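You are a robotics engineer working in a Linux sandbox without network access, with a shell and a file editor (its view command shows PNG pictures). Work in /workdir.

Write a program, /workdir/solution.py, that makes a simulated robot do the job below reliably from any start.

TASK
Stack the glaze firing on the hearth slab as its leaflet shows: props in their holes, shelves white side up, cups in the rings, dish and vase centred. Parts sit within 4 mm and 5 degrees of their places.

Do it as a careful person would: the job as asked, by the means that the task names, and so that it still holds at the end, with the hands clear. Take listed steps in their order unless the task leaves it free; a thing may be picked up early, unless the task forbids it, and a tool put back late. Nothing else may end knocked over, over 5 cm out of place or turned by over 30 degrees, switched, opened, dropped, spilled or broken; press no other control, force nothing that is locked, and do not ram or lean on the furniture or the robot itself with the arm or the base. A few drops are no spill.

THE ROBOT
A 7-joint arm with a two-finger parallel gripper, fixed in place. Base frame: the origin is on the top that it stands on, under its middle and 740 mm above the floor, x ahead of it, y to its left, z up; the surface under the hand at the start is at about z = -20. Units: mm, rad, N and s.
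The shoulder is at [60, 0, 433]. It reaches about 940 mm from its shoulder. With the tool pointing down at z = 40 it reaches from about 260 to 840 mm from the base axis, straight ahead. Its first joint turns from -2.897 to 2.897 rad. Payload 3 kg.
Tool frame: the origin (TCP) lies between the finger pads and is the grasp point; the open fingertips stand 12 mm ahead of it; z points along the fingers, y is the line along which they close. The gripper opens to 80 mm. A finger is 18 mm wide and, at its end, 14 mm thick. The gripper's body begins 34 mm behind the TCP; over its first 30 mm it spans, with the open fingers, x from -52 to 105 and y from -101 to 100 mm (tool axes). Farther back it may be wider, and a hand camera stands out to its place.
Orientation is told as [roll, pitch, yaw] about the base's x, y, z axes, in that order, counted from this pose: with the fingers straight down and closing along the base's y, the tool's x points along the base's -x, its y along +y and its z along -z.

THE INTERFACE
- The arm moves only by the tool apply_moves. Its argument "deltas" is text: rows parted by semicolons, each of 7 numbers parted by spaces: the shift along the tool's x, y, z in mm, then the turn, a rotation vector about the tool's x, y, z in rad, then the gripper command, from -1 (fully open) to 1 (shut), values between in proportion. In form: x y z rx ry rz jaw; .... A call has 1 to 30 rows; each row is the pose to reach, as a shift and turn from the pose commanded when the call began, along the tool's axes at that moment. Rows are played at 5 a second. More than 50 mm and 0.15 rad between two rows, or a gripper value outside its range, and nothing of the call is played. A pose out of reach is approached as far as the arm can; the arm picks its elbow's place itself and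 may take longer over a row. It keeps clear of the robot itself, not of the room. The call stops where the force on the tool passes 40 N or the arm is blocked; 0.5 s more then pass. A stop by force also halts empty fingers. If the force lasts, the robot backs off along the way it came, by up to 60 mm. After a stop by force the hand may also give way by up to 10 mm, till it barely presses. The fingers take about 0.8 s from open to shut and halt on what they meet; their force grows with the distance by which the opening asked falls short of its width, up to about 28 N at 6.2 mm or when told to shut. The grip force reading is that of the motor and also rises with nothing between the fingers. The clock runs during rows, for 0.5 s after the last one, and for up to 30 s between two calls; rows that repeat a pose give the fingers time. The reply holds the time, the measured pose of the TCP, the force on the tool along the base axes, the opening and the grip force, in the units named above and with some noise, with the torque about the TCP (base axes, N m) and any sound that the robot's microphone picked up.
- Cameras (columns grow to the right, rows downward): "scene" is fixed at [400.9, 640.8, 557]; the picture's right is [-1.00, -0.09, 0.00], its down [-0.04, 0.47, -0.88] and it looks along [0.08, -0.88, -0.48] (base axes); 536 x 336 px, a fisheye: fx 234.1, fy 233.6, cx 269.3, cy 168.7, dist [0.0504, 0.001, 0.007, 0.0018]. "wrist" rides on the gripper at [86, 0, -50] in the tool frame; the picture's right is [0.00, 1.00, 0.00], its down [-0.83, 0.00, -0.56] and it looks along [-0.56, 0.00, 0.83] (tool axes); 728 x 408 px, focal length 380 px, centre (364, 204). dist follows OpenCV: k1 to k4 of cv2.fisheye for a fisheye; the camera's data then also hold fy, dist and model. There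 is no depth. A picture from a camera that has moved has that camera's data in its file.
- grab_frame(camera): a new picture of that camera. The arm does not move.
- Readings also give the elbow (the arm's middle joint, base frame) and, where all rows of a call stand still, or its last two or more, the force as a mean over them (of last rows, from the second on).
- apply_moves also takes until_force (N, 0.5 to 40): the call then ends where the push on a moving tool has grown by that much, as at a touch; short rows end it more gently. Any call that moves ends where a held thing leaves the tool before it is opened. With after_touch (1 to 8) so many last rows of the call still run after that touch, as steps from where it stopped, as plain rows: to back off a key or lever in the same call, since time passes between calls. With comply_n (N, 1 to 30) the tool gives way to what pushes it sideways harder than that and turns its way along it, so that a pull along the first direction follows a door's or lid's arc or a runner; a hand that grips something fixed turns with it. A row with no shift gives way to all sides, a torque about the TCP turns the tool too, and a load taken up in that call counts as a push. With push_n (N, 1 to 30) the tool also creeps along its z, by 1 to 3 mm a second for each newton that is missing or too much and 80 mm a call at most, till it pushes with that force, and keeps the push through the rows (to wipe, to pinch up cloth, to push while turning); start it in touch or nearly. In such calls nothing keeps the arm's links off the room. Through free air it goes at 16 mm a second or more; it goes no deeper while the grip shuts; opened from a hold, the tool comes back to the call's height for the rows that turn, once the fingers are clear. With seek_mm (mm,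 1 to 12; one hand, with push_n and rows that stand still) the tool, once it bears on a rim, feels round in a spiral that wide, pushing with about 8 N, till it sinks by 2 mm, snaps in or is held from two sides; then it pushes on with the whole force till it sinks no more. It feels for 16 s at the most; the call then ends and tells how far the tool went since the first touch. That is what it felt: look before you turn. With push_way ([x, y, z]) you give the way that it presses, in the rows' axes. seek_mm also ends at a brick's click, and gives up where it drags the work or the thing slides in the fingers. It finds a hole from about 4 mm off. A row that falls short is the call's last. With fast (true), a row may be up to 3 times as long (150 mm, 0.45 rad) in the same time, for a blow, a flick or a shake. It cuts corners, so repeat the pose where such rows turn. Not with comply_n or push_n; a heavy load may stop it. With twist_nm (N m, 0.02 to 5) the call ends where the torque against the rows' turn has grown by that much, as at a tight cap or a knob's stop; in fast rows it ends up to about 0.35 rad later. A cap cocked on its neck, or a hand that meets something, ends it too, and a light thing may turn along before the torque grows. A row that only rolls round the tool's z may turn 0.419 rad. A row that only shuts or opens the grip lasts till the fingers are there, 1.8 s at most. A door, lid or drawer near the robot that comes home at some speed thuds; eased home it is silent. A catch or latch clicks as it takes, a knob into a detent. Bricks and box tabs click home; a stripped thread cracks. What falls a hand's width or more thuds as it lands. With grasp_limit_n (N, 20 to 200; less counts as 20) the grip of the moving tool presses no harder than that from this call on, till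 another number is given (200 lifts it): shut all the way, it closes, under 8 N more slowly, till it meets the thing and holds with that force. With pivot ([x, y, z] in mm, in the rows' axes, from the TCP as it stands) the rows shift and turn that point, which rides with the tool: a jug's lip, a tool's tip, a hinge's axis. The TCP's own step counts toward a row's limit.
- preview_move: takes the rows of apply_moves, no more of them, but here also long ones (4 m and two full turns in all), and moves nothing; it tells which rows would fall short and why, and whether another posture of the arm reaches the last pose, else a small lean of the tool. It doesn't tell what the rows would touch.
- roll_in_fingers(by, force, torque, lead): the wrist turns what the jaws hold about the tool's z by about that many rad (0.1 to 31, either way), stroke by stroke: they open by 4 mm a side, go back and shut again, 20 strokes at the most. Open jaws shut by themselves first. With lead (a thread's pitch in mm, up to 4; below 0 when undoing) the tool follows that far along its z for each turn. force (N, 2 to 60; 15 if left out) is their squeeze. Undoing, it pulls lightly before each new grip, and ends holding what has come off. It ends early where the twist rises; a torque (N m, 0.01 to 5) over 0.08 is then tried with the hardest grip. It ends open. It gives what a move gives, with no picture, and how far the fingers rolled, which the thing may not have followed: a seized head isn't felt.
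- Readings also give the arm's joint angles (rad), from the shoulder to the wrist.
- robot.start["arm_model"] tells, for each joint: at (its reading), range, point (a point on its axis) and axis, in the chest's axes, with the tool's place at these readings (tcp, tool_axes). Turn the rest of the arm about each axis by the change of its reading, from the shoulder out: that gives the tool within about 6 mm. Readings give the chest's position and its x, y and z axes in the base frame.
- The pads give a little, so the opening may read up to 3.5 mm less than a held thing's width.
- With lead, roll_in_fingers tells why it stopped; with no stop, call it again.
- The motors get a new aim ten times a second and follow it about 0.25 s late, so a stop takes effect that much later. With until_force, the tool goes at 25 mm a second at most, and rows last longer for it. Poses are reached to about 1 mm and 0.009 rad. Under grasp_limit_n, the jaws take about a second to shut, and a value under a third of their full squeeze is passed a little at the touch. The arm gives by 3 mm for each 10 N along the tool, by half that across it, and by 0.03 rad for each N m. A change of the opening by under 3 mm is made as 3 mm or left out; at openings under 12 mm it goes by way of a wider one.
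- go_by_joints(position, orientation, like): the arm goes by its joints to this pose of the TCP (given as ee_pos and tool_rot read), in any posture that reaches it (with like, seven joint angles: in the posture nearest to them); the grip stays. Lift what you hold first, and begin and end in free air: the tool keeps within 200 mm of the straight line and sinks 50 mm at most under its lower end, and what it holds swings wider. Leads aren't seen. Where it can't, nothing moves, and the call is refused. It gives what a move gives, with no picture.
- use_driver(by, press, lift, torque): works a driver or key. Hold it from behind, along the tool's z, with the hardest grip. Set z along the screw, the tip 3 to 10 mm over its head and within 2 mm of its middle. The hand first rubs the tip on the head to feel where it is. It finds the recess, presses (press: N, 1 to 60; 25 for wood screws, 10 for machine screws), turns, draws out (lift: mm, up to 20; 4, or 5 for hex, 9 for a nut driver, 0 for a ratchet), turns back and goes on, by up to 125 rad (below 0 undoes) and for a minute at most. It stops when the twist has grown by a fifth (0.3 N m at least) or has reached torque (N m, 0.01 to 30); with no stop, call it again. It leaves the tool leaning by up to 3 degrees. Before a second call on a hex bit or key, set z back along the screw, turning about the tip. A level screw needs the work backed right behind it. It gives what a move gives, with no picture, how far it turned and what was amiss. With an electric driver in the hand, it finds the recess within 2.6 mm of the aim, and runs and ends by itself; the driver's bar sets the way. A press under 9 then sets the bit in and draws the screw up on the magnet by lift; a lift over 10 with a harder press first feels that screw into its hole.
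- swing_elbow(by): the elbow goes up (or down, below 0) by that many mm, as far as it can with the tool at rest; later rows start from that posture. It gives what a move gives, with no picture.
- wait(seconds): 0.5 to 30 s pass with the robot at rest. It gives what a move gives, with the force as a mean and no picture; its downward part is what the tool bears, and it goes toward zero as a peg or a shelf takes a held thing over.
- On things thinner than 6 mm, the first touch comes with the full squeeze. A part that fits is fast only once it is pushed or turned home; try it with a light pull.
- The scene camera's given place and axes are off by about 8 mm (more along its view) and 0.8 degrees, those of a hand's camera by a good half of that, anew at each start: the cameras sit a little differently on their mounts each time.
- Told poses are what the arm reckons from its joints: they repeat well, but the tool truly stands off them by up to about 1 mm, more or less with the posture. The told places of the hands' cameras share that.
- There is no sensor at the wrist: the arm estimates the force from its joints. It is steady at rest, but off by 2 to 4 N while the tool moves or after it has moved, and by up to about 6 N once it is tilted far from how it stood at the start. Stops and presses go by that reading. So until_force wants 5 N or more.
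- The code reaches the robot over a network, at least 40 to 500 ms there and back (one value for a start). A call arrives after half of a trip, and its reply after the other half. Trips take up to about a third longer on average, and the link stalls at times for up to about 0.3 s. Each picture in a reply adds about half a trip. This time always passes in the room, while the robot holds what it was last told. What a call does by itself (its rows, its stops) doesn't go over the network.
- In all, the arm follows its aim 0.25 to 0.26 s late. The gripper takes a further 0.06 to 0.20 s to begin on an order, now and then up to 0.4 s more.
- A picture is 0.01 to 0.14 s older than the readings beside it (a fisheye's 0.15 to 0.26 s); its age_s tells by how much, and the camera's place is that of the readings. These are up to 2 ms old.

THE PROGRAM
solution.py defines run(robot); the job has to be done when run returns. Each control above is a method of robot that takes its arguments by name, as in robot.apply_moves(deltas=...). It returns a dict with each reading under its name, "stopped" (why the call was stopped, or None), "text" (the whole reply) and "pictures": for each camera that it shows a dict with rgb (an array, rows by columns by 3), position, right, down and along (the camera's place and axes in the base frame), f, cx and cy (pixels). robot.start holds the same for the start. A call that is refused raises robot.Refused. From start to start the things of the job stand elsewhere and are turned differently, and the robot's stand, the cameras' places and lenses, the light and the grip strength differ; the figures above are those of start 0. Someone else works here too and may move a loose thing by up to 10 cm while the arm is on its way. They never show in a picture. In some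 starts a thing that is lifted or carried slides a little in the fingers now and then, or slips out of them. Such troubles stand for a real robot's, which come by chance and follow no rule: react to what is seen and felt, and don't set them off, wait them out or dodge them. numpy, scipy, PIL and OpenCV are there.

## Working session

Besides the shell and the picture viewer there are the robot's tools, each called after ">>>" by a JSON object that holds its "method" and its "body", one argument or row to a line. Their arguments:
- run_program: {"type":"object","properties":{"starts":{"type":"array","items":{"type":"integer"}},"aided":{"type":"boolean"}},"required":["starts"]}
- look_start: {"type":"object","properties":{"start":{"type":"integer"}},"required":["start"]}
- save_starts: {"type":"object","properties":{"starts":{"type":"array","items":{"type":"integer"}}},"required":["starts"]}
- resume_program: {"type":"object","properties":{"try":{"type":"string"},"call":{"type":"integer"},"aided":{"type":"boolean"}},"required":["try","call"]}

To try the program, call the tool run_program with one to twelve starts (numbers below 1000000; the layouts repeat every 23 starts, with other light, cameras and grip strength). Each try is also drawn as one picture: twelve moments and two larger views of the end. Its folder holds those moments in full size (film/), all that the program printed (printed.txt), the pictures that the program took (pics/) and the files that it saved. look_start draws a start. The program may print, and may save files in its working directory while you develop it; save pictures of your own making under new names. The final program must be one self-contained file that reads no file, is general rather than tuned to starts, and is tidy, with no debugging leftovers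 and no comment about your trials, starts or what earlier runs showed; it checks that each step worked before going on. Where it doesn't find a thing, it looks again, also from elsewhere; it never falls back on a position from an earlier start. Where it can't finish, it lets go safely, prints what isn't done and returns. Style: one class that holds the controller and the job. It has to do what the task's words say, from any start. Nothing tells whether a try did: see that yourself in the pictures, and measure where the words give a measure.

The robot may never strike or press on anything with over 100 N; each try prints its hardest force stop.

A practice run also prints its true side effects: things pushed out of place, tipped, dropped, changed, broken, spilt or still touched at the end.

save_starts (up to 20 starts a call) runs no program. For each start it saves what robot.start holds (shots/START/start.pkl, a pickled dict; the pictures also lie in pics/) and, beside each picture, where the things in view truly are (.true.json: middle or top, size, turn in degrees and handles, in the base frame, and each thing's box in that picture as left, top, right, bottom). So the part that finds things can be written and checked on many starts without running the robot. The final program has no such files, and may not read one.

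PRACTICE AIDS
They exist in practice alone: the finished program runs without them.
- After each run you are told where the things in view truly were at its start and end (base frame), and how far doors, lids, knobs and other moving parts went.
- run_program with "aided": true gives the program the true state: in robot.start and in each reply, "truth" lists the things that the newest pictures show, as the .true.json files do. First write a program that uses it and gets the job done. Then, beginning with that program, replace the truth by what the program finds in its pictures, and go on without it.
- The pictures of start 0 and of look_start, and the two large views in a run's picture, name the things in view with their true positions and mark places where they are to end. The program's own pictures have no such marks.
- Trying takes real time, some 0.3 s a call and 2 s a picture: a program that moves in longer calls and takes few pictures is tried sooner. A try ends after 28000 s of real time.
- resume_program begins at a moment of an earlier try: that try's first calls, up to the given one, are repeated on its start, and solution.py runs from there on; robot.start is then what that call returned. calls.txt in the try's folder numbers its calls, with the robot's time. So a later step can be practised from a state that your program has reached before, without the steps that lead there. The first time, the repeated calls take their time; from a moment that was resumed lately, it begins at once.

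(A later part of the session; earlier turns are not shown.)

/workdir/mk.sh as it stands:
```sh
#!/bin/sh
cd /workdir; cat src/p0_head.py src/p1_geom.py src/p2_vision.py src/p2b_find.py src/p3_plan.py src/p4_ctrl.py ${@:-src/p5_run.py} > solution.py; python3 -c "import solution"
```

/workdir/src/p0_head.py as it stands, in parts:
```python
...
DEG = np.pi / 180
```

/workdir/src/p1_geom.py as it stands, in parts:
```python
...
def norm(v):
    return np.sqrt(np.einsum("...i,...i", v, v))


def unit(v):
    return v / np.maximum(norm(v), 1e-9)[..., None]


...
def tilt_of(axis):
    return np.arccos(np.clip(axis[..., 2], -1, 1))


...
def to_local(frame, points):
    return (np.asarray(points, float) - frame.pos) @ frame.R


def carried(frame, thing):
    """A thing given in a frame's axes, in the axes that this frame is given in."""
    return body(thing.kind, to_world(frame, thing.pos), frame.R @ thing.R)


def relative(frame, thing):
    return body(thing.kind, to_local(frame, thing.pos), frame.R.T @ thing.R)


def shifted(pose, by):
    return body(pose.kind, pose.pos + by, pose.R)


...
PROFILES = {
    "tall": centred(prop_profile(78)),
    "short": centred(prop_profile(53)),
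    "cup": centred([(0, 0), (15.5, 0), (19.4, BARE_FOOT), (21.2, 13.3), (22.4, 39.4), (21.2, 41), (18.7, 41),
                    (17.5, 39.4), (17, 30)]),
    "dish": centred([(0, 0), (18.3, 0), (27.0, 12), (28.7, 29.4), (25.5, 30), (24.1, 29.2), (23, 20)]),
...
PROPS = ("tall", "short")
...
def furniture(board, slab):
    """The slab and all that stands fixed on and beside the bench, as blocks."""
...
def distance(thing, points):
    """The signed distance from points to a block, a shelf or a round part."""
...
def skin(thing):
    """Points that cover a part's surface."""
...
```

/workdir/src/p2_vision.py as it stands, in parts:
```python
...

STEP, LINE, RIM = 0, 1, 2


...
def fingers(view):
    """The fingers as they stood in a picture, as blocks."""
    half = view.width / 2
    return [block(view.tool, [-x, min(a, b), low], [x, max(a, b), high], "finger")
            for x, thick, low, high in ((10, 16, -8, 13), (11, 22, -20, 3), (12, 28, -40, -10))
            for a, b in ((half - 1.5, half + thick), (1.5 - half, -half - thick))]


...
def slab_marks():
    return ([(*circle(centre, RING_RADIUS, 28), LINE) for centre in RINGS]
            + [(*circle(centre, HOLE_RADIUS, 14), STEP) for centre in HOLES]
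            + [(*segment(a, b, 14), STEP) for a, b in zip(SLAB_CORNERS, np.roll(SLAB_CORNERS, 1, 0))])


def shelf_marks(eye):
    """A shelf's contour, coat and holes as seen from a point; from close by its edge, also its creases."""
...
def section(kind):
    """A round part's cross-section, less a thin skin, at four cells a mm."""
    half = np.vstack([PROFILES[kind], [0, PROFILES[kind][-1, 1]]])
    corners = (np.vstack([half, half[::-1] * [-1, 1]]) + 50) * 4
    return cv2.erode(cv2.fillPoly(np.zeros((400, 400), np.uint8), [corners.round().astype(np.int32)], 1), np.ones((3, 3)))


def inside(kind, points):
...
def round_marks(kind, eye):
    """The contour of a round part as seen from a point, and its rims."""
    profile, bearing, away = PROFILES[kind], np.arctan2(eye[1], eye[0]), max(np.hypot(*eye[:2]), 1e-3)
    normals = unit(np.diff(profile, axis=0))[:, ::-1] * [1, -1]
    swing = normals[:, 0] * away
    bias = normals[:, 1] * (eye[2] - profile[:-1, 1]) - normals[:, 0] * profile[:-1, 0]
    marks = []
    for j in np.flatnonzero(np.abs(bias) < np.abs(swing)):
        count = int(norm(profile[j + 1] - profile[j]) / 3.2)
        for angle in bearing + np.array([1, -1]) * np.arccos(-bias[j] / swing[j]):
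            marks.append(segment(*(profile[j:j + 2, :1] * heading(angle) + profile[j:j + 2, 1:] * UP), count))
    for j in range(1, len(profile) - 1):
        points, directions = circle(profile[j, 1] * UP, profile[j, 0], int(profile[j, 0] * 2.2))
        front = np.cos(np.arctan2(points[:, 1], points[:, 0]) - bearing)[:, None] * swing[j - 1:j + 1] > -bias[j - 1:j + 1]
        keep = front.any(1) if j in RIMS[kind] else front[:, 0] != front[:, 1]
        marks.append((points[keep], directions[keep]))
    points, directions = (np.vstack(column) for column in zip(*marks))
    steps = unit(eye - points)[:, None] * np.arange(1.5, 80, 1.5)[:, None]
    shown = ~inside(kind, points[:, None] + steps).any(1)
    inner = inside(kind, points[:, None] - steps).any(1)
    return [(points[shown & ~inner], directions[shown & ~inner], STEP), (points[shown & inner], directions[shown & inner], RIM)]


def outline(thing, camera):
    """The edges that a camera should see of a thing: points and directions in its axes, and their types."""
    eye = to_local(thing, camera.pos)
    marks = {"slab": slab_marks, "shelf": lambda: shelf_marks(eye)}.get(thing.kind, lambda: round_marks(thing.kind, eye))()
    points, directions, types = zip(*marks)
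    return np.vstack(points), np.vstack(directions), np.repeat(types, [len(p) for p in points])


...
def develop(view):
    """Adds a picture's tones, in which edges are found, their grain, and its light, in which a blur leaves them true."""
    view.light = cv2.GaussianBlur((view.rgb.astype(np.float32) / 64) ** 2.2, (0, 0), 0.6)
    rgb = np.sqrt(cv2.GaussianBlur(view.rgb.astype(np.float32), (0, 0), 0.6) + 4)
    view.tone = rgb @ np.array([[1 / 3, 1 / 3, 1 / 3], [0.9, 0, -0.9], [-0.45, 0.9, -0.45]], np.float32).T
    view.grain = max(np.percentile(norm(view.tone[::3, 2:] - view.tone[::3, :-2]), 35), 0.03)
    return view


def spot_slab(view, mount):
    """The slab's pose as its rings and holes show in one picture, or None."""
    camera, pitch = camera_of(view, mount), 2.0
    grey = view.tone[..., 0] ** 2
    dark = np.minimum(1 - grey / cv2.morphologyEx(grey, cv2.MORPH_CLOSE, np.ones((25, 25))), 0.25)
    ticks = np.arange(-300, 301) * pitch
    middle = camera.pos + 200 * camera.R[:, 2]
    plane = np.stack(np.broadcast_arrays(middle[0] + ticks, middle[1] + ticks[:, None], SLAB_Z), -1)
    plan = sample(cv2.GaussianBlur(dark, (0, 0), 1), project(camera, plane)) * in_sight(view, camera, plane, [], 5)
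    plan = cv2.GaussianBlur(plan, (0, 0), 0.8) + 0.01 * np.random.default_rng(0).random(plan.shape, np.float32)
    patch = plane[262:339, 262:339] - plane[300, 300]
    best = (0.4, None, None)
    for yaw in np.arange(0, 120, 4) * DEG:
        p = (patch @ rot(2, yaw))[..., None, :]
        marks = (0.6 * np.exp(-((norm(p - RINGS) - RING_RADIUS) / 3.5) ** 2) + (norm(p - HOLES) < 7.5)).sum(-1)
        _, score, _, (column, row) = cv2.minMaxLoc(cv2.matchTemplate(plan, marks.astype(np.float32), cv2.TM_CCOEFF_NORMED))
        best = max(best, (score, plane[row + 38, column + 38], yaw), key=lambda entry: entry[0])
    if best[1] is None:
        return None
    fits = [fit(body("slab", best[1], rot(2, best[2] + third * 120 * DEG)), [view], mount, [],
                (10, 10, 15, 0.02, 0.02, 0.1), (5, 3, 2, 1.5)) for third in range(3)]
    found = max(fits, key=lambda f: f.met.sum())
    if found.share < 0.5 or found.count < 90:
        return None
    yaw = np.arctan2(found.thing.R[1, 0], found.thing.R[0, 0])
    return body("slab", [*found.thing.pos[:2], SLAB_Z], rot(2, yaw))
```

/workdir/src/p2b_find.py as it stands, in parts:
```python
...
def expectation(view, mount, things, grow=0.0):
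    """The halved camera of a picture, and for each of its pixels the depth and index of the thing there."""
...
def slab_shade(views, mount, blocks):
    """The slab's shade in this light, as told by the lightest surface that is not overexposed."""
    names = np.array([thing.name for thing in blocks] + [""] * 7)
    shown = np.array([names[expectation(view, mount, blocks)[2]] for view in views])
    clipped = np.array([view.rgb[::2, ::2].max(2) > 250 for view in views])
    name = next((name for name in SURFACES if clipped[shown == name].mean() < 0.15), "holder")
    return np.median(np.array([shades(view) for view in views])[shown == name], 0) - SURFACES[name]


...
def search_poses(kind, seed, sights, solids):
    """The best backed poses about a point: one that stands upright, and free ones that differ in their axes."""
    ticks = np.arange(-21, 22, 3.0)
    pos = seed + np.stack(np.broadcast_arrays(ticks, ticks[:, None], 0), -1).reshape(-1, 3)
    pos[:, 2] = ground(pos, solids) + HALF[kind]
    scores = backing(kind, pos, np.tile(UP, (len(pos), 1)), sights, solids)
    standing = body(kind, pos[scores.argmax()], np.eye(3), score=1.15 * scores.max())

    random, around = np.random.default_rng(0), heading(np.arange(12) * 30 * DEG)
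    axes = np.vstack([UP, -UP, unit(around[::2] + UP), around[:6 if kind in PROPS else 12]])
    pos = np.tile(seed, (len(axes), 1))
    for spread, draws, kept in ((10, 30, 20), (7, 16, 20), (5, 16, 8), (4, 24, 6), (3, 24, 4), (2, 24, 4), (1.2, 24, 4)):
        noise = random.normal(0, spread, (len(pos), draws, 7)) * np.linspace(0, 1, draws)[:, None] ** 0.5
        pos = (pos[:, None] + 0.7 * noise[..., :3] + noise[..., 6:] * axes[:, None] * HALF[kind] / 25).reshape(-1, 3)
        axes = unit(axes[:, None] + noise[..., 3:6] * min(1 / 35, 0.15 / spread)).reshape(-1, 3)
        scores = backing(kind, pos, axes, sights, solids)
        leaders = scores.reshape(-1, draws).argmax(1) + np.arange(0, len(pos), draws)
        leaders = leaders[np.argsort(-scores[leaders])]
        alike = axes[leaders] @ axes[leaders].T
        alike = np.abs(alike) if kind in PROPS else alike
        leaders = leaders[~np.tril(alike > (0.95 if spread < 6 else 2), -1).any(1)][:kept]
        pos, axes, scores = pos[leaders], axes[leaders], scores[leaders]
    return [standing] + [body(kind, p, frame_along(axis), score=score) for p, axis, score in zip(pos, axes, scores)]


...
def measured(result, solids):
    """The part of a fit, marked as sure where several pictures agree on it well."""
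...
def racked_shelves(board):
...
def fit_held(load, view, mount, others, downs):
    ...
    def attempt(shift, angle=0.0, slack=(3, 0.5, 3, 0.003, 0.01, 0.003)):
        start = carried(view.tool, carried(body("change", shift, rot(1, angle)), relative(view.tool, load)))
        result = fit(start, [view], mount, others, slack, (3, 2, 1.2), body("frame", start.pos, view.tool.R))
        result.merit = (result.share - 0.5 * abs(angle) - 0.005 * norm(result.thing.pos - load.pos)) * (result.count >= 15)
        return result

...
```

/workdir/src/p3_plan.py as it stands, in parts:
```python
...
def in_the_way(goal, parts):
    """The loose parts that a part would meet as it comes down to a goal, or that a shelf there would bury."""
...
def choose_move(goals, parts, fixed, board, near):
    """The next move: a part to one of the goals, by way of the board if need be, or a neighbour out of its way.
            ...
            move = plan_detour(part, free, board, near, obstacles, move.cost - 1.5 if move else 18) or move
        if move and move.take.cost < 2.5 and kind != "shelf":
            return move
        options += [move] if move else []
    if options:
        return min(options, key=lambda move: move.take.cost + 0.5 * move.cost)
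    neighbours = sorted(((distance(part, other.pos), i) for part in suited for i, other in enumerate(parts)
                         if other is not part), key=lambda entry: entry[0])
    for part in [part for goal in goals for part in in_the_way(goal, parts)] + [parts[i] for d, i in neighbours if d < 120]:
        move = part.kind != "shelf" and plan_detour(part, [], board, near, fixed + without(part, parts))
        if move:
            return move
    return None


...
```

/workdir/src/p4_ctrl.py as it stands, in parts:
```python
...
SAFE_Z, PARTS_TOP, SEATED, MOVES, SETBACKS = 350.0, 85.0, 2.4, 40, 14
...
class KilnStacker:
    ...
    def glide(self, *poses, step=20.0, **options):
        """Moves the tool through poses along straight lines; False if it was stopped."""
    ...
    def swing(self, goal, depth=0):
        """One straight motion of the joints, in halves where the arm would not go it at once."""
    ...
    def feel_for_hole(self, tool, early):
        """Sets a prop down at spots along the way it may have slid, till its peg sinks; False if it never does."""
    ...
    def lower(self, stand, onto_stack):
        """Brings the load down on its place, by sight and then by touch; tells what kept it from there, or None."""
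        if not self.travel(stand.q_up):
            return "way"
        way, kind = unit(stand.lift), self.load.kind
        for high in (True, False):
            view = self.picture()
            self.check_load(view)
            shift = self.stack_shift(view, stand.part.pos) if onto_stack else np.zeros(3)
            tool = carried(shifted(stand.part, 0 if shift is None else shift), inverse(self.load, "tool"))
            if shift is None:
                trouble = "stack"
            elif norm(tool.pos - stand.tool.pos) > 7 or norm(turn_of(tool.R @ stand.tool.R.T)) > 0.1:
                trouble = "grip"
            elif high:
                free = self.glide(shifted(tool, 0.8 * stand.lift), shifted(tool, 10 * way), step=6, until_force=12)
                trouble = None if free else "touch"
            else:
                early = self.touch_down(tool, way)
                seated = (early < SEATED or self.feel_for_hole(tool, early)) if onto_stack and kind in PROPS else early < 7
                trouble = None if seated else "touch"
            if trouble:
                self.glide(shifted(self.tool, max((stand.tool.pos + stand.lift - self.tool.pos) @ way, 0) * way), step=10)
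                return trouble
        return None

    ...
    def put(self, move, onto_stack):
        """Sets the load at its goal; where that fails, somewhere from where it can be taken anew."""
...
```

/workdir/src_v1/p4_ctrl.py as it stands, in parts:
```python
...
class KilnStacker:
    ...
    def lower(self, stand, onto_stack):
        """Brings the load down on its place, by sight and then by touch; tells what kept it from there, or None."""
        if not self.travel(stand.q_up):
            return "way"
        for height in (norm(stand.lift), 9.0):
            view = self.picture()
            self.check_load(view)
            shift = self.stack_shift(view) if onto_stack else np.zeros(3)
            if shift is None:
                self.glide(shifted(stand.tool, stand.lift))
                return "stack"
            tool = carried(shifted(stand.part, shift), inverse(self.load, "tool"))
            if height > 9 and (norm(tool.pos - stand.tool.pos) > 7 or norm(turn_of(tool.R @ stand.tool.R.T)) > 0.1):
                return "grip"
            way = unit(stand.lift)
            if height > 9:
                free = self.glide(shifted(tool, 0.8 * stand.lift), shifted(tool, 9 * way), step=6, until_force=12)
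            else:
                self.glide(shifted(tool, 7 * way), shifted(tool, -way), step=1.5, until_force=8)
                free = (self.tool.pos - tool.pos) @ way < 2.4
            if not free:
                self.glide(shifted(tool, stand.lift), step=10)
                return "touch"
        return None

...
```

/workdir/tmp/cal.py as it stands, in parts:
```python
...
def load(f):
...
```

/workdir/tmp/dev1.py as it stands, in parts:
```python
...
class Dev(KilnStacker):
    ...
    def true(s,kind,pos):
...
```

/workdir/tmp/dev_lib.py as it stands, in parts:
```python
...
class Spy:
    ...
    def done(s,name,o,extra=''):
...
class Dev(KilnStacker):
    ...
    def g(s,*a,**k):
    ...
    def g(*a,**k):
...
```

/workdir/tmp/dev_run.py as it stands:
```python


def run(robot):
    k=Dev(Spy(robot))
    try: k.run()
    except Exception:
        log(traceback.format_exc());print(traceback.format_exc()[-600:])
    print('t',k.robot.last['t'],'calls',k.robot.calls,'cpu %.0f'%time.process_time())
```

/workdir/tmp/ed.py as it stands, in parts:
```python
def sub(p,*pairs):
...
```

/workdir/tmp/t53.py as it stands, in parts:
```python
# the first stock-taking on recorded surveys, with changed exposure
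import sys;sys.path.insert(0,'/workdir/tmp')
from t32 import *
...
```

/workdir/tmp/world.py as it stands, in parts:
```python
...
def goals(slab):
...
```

```bash
cd /workdir; cp -r src src_v4; cat > tmp/e60.py <<'EOF'
import sys; sys.path.insert(0,'/workdir/tmp')
from ed import *
sub('src/p2_vision.py',
("STEP, LINE, RIM = 0, 1, 2\n","# An edge shows either as a step between two tones or as a thin dark line.\nSTEP, LINE = 0, 1\n"),
("""    corners = (np.vstack([half, half[::-1] * [-1, 1]]) + 50) * 4
    return cv2.erode(cv2.fillPoly(np.zeros((400, 400), np.uint8), [corners.round().astype(np.int32)], 1), np.ones((3, 3)))
""","""    corners = ((np.vstack([half, half[::-1] * [-1, 1]]) + 50) * 4).round().astype(np.int32)
    return cv2.erode(cv2.fillPoly(np.zeros((400, 400), np.uint8), [corners], 1), np.ones((3, 3)))
"""),
("""        front = np.cos(np.arctan2(points[:, 1], points[:, 0]) - bearing)[:, None] * swing[j - 1:j + 1] > -bias[j - 1:j + 1]
""","""        facing = np.cos(np.arctan2(points[:, 1], points[:, 0]) - bearing)
        front = facing[:, None] * swing[j - 1:j + 1] > -bias[j - 1:j + 1]
"""),
("""    inner = inside(kind, points[:, None] - steps).any(1)
    return [(points[shown & ~inner], directions[shown & ~inner], STEP), (points[shown & inner], directions[shown & inner], RIM)]
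""","""    return [(points[shown], directions[shown], STEP)]
"""),
("""    marks = {"slab": slab_marks, "shelf": lambda: shelf_marks(eye)}.get(thing.kind, lambda: round_marks(thing.kind, eye))()
""","""    if thing.kind in PROFILES:
        marks = round_marks(thing.kind, eye)
    else:
        marks = shelf_marks(eye) if thing.kind == "shelf" else slab_marks()
"""),
('''    """Adds a picture's tones, in which edges are found, their grain, and its light, in which a blur leaves them true."""''',
 '''    """Adds a picture's tones, in which edges are found, their grain, and its light, in which they are measured."""'''),
("""        _, score, _, (column, row) = cv2.minMaxLoc(cv2.matchTemplate(plan, marks.astype(np.float32), cv2.TM_CCOEFF_NORMED))
""","""        scores = cv2.matchTemplate(plan, marks.astype(np.float32), cv2.TM_CCOEFF_NORMED)
        _, score, _, (column, row) = cv2.minMaxLoc(scores)
"""),
)
sub('src/p2b_find.py',
("""    for spread, draws, kept in ((10, 30, 20), (7, 16, 20), (5, 16, 8), (4, 24, 6), (3, 24, 4), (2, 24, 4), (1.2, 24, 4)):
""","""    rounds = (10, 30, 20), (7, 16, 20), (5, 16, 8), (4, 24, 6), (3, 24, 4), (2, 24, 4), (1.2, 24, 4)
    for spread, draws, kept in rounds:
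"""),
("""        result.merit = (result.share - 0.5 * abs(angle) - 0.005 * norm(result.thing.pos - load.pos)) * (result.count >= 15)
""","""        unlikely = 0.5 * abs(angle) + 0.005 * norm(result.thing.pos - load.pos)
        result.merit = (result.share - unlikely) * (result.count >= 15)
"""),
("""    names = np.array([thing.name for thing in blocks] + [""] * 7)
    shown = np.array([names[expectation(view, mount, blocks)[2]] for view in views])
""","""    names = np.array([thing.name for thing in blocks + fingers(views[0])] + ["nothing"])
    shown = np.array([names[expectation(view, mount, blocks)[2]] for view in views])
"""),
)
sub('src/p3_plan.py',
("""    for part in [part for goal in goals for part in in_the_way(goal, parts)] + [parts[i] for d, i in neighbours if d < 120]:
""","""    blocking = [part for goal in goals for part in in_the_way(goal, parts)]
    for part in blocking + [parts[i] for apart, i in neighbours if apart < 120]:
"""),
)
sub('src/p4_ctrl.py',
("""                seated = (early < SEATED or self.feel_for_hole(tool, early)) if onto_stack and kind in PROPS else early < 7
                trouble = None if seated else "touch"
            if trouble:
                self.glide(shifted(self.tool, max((stand.tool.pos + stand.lift - self.tool.pos) @ way, 0) * way), step=10)
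""","""                pegged = onto_stack and self.load.kind in PROPS
                seated = (early < SEATED or self.feel_for_hole(tool, early)) if pegged else early < 7
                trouble = None if seated else "touch"
            if trouble:
                sunk = max((stand.tool.pos + stand.lift - self.tool.pos) @ way, 0)
                self.glide(shifted(self.tool, sunk * way), step=10)
"""),
("        way, kind = unit(stand.lift), self.load.kind\n","        way = unit(stand.lift)\n"),
)
EOF
python3 tmp/e60.py; ./mk.sh; awk 'length>120{print FILENAME": "FNR": "length}' src/*.py; grep -n "RIM\b" src/*.py tmp/dev_lib.py; cat tmp/world.py tmp/t43.py; cat tmp/t53.py
```

```text
import sys,json,time,pickle,glob;sys.path.insert(0,'/workdir/tmp')
import os
exec(''.join(open('/workdir/src/'+f).read() for f in('p0_head.py','p1_geom.py','p2_vision.py','p2b_find.py','p3_plan.py') if os.path.exists('/workdir/src/'+f)))
np.set_printoptions(precision=2,suppress=True,linewidth=170)
from lay import things
def kind_of(t):
    n=t['name']
    if n=='kiln shelf': return 'shelf'
    if 'prop' in n: return n.split()[0]
    if 'glazed' in n: return n.split()[-1]
def part_of(t,board=None):
    k=kind_of(t);a=np.radians(t['yaw']-90);tl=np.radians(t['tilt'])
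    R=frame_along(heading(a)*np.sin(tl)+UP*np.cos(tl))
    if k=='shelf': R=board.R@rot(0,80*DEG)@rot(2,-90*DEG)
    return body(k,t['centre'],R)
def layout(s):
    T=things(s);sh=np.array(sorted([t['centre'] for t in T if t['name']=='kiln shelf'])[0])
    Rb=rot(2,135*DEG);c=sh-Rb@[285,133,0];c[2]=0
    c=Rb@(np.round(Rb.T@c/10)*10)
    board=body('f',c,Rb);slab=body('slab',c+[0,0,17],Rb)
    P=[]
    for t in T:
        if kind_of(t) and kind_of(t)!='shelf':
            p=part_of(t,board)
            if not any(norm(p.pos-o.pos)<3 for o in P):P.append(p)
    P+=[carried(board,body('shelf',[285,y,71.3],rot(0,80*DEG)@rot(2,-90*DEG))) for y in RACK_YS]
    return board,slab,P
def goals(slab):
    G=[('tall',h+35*UP) for h in HOLES]+[('cup',h+20*UP) for h in RINGS]+[('shelf',75*UP)]+[('short',h+102.5*UP) for h in HOLES]+[('dish',95*UP),('shelf',130*UP),('vase',176*UP)]
    return [carried(slab,body(k,p,np.eye(3))) for k,p in G]
def start_view(s):
    st=pickle.load(open(f'/workdir/shots/{s}/start.pkl','rb'));w=st['pictures']['wrist']
    return develop(Record(rgb=w['rgb'],tool=body('tool',st['ee_pos'],told_tool(w).R),width=80,f=w['f'],centre=np.array([363.5,203.5])))
def load_view(f):
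    d=pickle.load(open(f,'rb'))
    return develop(Record(rgb=d['rgb'],tool=body('tool',d['pos'],d['R']),width=d['width'],f=380.4,centre=np.array([363.5,203.5]),truth=d.get('truth'),name=f))
def survey_views(s):
    return [load_view(f) for f in sorted(glob.glob(f'/workdir/runs/01[234]_start{s}/v*.pkl'))][-14:]
def draw(view,mount,things=(),res=None,sc=1):
    im=cv2.resize(view.rgb[...,::-1].copy(),None,fx=sc,fy=sc,interpolation=cv2.INTER_CUBIC);c=camera_of(view,mount)
    dot=lambda p,col:cv2.circle(im,tuple(np.clip((p+.5)*sc*8-4,-1e5,1e5).astype(int).tolist()),8,col,-1,cv2.LINE_AA,3)
    for t in things:
        P=to_world(t,outline(t,c)[0])
        for p in project(c,P[in_sight(view,c,P,[o for o in things if o is not t])]):dot(p,(0,0,255))
    if res:
        for e in res.edges:
            if e.view is view:
                for p,w in zip(e.pixels,e.weight): dot(p,(0,255,0) if w>.5 else (255,0,0))
    return im
def sheet(I,cols,out='/workdir/tmp/m1.png',sc=1):
    I=[cv2.resize(i,None,fx=sc,fy=sc,interpolation=cv2.INTER_AREA) for i in I]
    while len(I)%cols:I.append(I[0]*0)
    cv2.imwrite(out,np.vstack([np.hstack(I[i:i+cols]) for i in range(0,len(I),cols)]))
DEBUG=False
from world import *
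q0=np.array([0.6,0.4,0,2.0,0,0.7,0.6])
def desc(b,pl): return 'l%.0f c%.1f>%s%s'%(tilt_of(-pl.grip.tool.R[:,2])/DEG,pl.cost,to_local(b,pl.goal.pos).round()[:2],'L' if abs(pl.goal.R[2,2])<.5 else '')
rng=np.random.default_rng(int(sys.argv[1]))
for it in range(int(sys.argv[2])):
    s=rng.integers(23);b,sl,P=layout(s);G=goals(sl)
    kind=rng.choice(sys.argv[3:]);i=max(j for j,g in enumerate(G) if g.kind==kind)
    done=G[:i];F=[]
    left=[g.kind for g in G[i+1:]]
    for p in P:
        if p.kind in left: left.remove(p.kind);F.append(p)
    fx=furniture(b,sl)+done
    while True:
        spot=to_world(b,[rng.uniform(-330,330),rng.uniform(-200,120),100]);mode=rng.choice(['lie','lie','lie','flip']) if kind in('cup','vase') else 'flip' if kind=='dish' else 'lie'
        z=ground(spot,furniture(b,sl))
        if mode=='lie': p=body(kind,[*spot[:2],z+PROFILES[kind][:,0].max()-1.5*(kind=='cup')],frame_along(heading(rng.uniform(0,6.3))))
        else: p=body(kind,[*spot[:2],z+HALF[kind]],rot(0,np.pi))
        if min(distance(o,skin(p)+2*UP).min() for o in fx+F)>-0.1: break
    F.append(p);out=[];t=time.time();ok=False
    for n in range(5):
        m=choose_move([G[i]],F,fx,b,q0)
        if not m: out.append('NO PLAN');break
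        out.append(('' if m.part.kind==kind else m.part.kind+' ')+desc(b,m));F=[f for f in F if f is not m.part]+[m.goal]
        if m.goal is G[i]: ok=True;break
    print('ok  ' if ok else 'FAIL',s,kind,mode,to_local(b,p.pos).round(),relative(b,p).R[:2,2],'r%.0f'%norm(p.pos[:2]),'|',' | '.join(out),'%.0fs'%(time.time()-t),flush=True)
# the first stock-taking on recorded surveys, with changed exposure
import sys;sys.path.insert(0,'/workdir/tmp')
from t32 import *
import glob,os
from t28 import tk
def kw(n):
    return n
seen=[];gains=[float(g) for g in sys.argv[2].split(',')]
for r in sorted(glob.glob('runs/01[6789]_start*'))[::-1]:
    run,s=r[5:8],r.split('start')[1]
    if s in seen: continue
    seen.append(s)
    if len(seen)%2!=int(sys.argv[1]) or len(sys.argv)>3 and s not in sys.argv[3:]: continue
    f=sorted(glob.glob(r+'/state*.pkl'),key=lambda f:int(f.split('state')[1][:-4]))[0]
    V0=[lv(run,s,n) for n in range(1,24) if os.path.exists(f'{r}/v{n:03d}.pkl')];V0=[v for v in V0 if v.st.board is not None and v.st.reference is None]
    T={}
    for v in V0:
        for t in v.truth:
            if tk(t): T[tuple(np.round(np.array(t['centre'])/4))]=t
    o=[]
    for g in gains:
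        V=[develop(Record(**{**vars(v),'rgb':np.clip(v.rgb*g,0,255).astype(np.uint8)})) for v in V0]
        k=mk(Record(**pickle.load(open(f,'rb'))));old=k.reference;k.parts=[];t=time.time()
        k.reference=slab_shade(V,k.mount,k.fixed());k.take_stock(V[4:])
        E=[min([norm(p.pos-x['centre']) for x in T.values() if tk(x)==p.kind]+[99]) for p in k.parts]
        o.append('g%.2f d%s miss%s unsure%d err%.1f'%(g,k.reference-old-[0,0,np.log(g)],k.missing() or '',sum(not p.sure for p in k.parts),max(E)))
    print(s,' | '.join(o),flush=True)
```

```bash
cd /workdir; export OMP_NUM_THREADS=1; timeout 300 python3 tmp/t53.py 0 1.0 48 61 33 2>&1 | tail -5; timeout 200 python3 tmp/t53.py 1 1.0 48 61 33 2>&1 | tail -5; python3 - <<'EOF'
import pickle,numpy as np
L=pickle.load(open('/workdir/tmp/layouts.pkl','rb'))
for s,b,sl,F in L:
    R=b['R'];o=b['pos']
    print(s,o[:2].round(),' '.join('%s%s%s'%(p['kind'][0],tuple(int(x) for x in ((p['pos']-o)@R)[:2]),'' if abs(p['R'][2,2])>.98 else '/%d'%np.degrees(np.arccos(p['R'][2,2]))) for p in F if p['kind']!='shelf').replace(', ',','),'r%.0f'%max(np.linalg.norm(p['pos'][:2]) for p in F))
EOF
```

```text
33 g1.00 d[-0.    0.   -0.03] miss unsure0 err1.2
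61 g1.00 d[-0.   -0.    0.03] miss unsure0 err1.1
48 g1.00 d[ 0.05 -0.05  0.03] miss unsure0 err1.1
0 [537. 255.] t(104,-130) t(396,-121) t(5,-203)/88 s(291,-12) s(44,-142) s(312,-203)/88 c(-162,-41) c(-222,123) c(-127,150) d(-204,-137) v(-336,8) r806
1 [537. 325.] t(133,-113) t(449,-71)/89 t(59,-125) s(0,-124) s(323,-203)/88 s(424,-144)/94 c(-314,-5) c(-395,-40) c(-440,54)/89 d(-281,-112) v(-227,117) r849
2 [608. 255.] t(126,-88) t(244,2)/133 t(171,-198)/90 s(133,10) s(292,-9) s(369,-204)/88 c(-237,-124) c(-237,-51) c(-137,-61) d(-193,125) v(-336,17) r881
3 [537. 325.] t(138,-55) t(271,-11) t(57,-144) s(390,-28) s(435,-160)/89 s(171,-185)/93 c(-155,-94) c(-237,69) c(-32,152) d(-265,-60) v(-340,94) r821
4 [537. 325.] t(297,-8) t(132,36) t(126,-195)/89 s(134,-21) s(92,-126) s(-36,-149) c(-233,-22) c(-255,-126) c(-208,87) d(-398,-6) v(-174,-105) r841
5 [467. 396.] t(137,63) t(65,-150) t(293,-208)/88 s(366,-8) s(120,-118)/89 s(-15,-196)/88 c(-166,2) c(-143,137) c(-352,-153) d(-329,94) v(-293,10) r863
6 [396. 467.] t(263,-11) t(450,-16)/88 t(87,-134) s(190,-54) s(131,-44) s(-98,-199)/88 c(-296,143) c(-334,1) c(-230,-135) d(-236,23) v(-331,-67) r811
7 [573. 290.] t(93,-157) t(246,-209)/89 t(25,-127) s(-98,-145) s(439,-136)/89 s(285,-3)/40 c(-274,0) c(-264,-143) c(-40,-151) d(-171,128) v(-389,7) r885
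8 [467. 396.] t(144,-210)/89 t(139,22) t(86,-147) s(259,-9) s(437,-93)/89 s(37,-149) c(-376,-60) c(-168,-119) c(-291,36) d(-91,-174)/28 v(-368,31) r826
9 [537. 325.] t(269,-54) t(209,-6) t(142,-105) s(390,-141) s(271,-10) s(-54,-150) c(-210,-111) c(-306,138) c(62,-148) d(-273,-5) v(-377,-149) r925
10 [608. 255.] t(124,-150) t(126,-49)/115 t(349,-218)/89 s(18,-141) s(413,-131)/68 s(276,-204)/88 c(-317,-100) c(-269,15) c(-277,85) d(-203,120) v(-382,31) r909
11 [537. 396.] t(141,-27) t(-12,-141) t(-132,63) s(131,-88) s(114,-133) s(350,-124) c(-442,-35)/88 c(-142,-55) c(-162,-140) d(-311,41) v(-329,137) r882
12 [537. 255.] t(346,-217)/88 t(54,-206)/88 t(193,24)/90 s(122,-142) s(30,134) s(440,-45)/88 c(-259,-115) c(-393,-112) c(-440,38)/87 d(-361,124) v(-201,120) r897
13 [537. 325.] t(128,9) t(102,-138)/90 t(436,-94)/91 s(129,-47)/90 s(380,-206)/88 s(66,-199)/88 c(-266,-47) c(-252,122) c(-49,-152) d(-412,19)/34 v(-171,-154) r849
14 [537. 255.] t(130,-50) t(-7,157) t(220,-198)/90 s(54,-142) s(97,-204)/89 s(174,-186)/88 c(-304,-45) c(-180,-128) c(-202,82) d(-35,-157) v(-355,41) r788
15 [537. 255.] t(-2,-141) t(143,-60) t(436,-82)/92 s(129,-125) s(128,65) s(423,-148)/94 c(-357,-1) c(-251,114) c(-195,-205)/87 d(-272,-90) v(-168,-33) r862
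16 [608. 325.] t(131,101) t(206,-5) t(251,-209)/88 s(272,-14) s(148,-57) s(139,-6) c(-344,71) c(-291,-3) c(-152,-141) d(-161,41) v(-245,119) r876
17 [537. 325.] t(208,-10) t(83,132) t(84,-205)/89 s(-153,-86) s(437,-102)/89 s(71,-156) c(-324,-119) c(-371,-37) c(-208,44) d(-5,-157) v(-308,136) r871
18 [537. 255.] t(-70,-155) t(121,138) t(453,-72)/89 s(381,-15) s(135,-109) s(323,-197)/87 c(-395,67) c(-394,-19) c(-382,-134) d(-301,14) v(-177,-155) r907
19 [537. 325.] t(383,-12) t(144,-146) s(137,12) s(413,-164)/110 s(93,-134) c(-272,-21) c(-373,-4) c(-202,-209)/86 d(-332,118) v(-364,-152) t(36,157) r920
20 [467. 396.] t(40,-134) t(230,-12) t(129,123) s(129,-80) s(114,-145)/89 s(236,-186)/89 c(-72,-205)/87 c(-224,-57) c(-397,-28) d(-340,126) v(-222,141) r824
21 [537. 325.] t(143,-111) t(-2,-157) t(165,26)/90 s(394,-40) s(165,-201)/89 s(299,-200)/89 c(-287,-30) c(-309,85) c(-234,45) d(-99,-170)/35 v(-346,-154) r912
22 [573. 290.] t(94,147) t(453,-35)/89 t(312,2)/45 s(143,-20) s(164,-185)/93 s(433,-150)/88 c(-284,-11) c(-200,-141) c(-7,-132) d(-170,-52) v(-393,94) r852
```

```bash
cd /workdir; cat > tmp/t55.py <<'EOF'
# mixed layouts: board of one, props of another, pots of a third
from world import *
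q0=np.array([0.6,0.4,0,2.0,0,0.7,0.6])
L=[(s,Record(**b),Record(**sl),[Record(**p) for p in F]) for s,b,sl,F in pickle.load(open('/workdir/tmp/layouts.pkl','rb'))]
rng=np.random.default_rng(int(sys.argv[1]))
def mix(rng):
    while True:
        a,c,d=rng.integers(23,size=3);_,b,sl,_=L[a]
        F=[carried(b,relative(L[c][1],p)) for p in L[c][3] if p.kind in PROPS]
        G=[carried(b,relative(L[d][1],p)) for p in L[d][3] if p.kind in('cup','dish','vase')]
        if max(norm(p.pos[:2]) for p in F+G)>925: continue
        if min(distance(p,skin(o)).min() for p in F for o in G)<15: continue
        return (a,c,d),b,sl,F+G+racked_shelves(b)
if __name__=='__main__':
  for n in range(int(sys.argv[2])):
    key,b,sl,F=mix(rng);done=[];t=time.time();costs=[];G=goals(sl);q=q0;notes=[]
    for it in range(26):
        if not G: break
        gs=list(itertools.takewhile(lambda g:g.kind==G[0].kind,G));t1=time.time()
        best=choose_move(gs,F,furniture(b,sl)+done,b,q)
        if not best:
            notes.append('NO PLAN %s %s'%(gs[0].kind,[(to_local(b,p.pos).round().tolist(),round(tilt_of(p.R[:,2])/DEG),round(norm(p.pos[:2]))) for p in F if p.kind==gs[0].kind]))
            pickle.dump((vars(b),vars(sl),[vars(p) for p in F],[vars(p) for p in done],[vars(g) for g in gs],q),open('/workdir/tmp/noplan_%d_%d_%d_%s.pkl'%(*key,gs[0].kind),'wb'))
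            done+=gs;G=G[len(gs):];F=[f for f in F if f.kind!=gs[0].kind or f.kind=='shelf'];continue
        F=[f for f in F if f is not best.part];q=best.put.q
        if any(best.goal is g for g in gs):
            done.append(best.goal);G=[g for g in G if g is not best.goal];costs.append('%s%.0f'%(best.goal.kind[0],best.cost))
        else:
            F.append(best.goal);costs.append('(%s%.0f)'%(best.goal.kind[0],best.cost))
    print([int(k) for k in key],b.pos[:2].round(),*costs,'%.0fs'%(time.time()-t),'UNFINISHED' if G else '',*notes,flush=True)
EOF
export OMP_NUM_THREADS=1; nohup nice -n 19 python3 tmp/t55.py 1 60 > tmp/mix1.txt 2>&1 &
./mk.sh tmp/dev_lib.py tmp/dev_run.py; rm -f log.txt; du -sh runs; df -h /workdir | tail -1
```

```text
4.4G	runs
/dev/vda        252G  6.0G   76G   8% /
```

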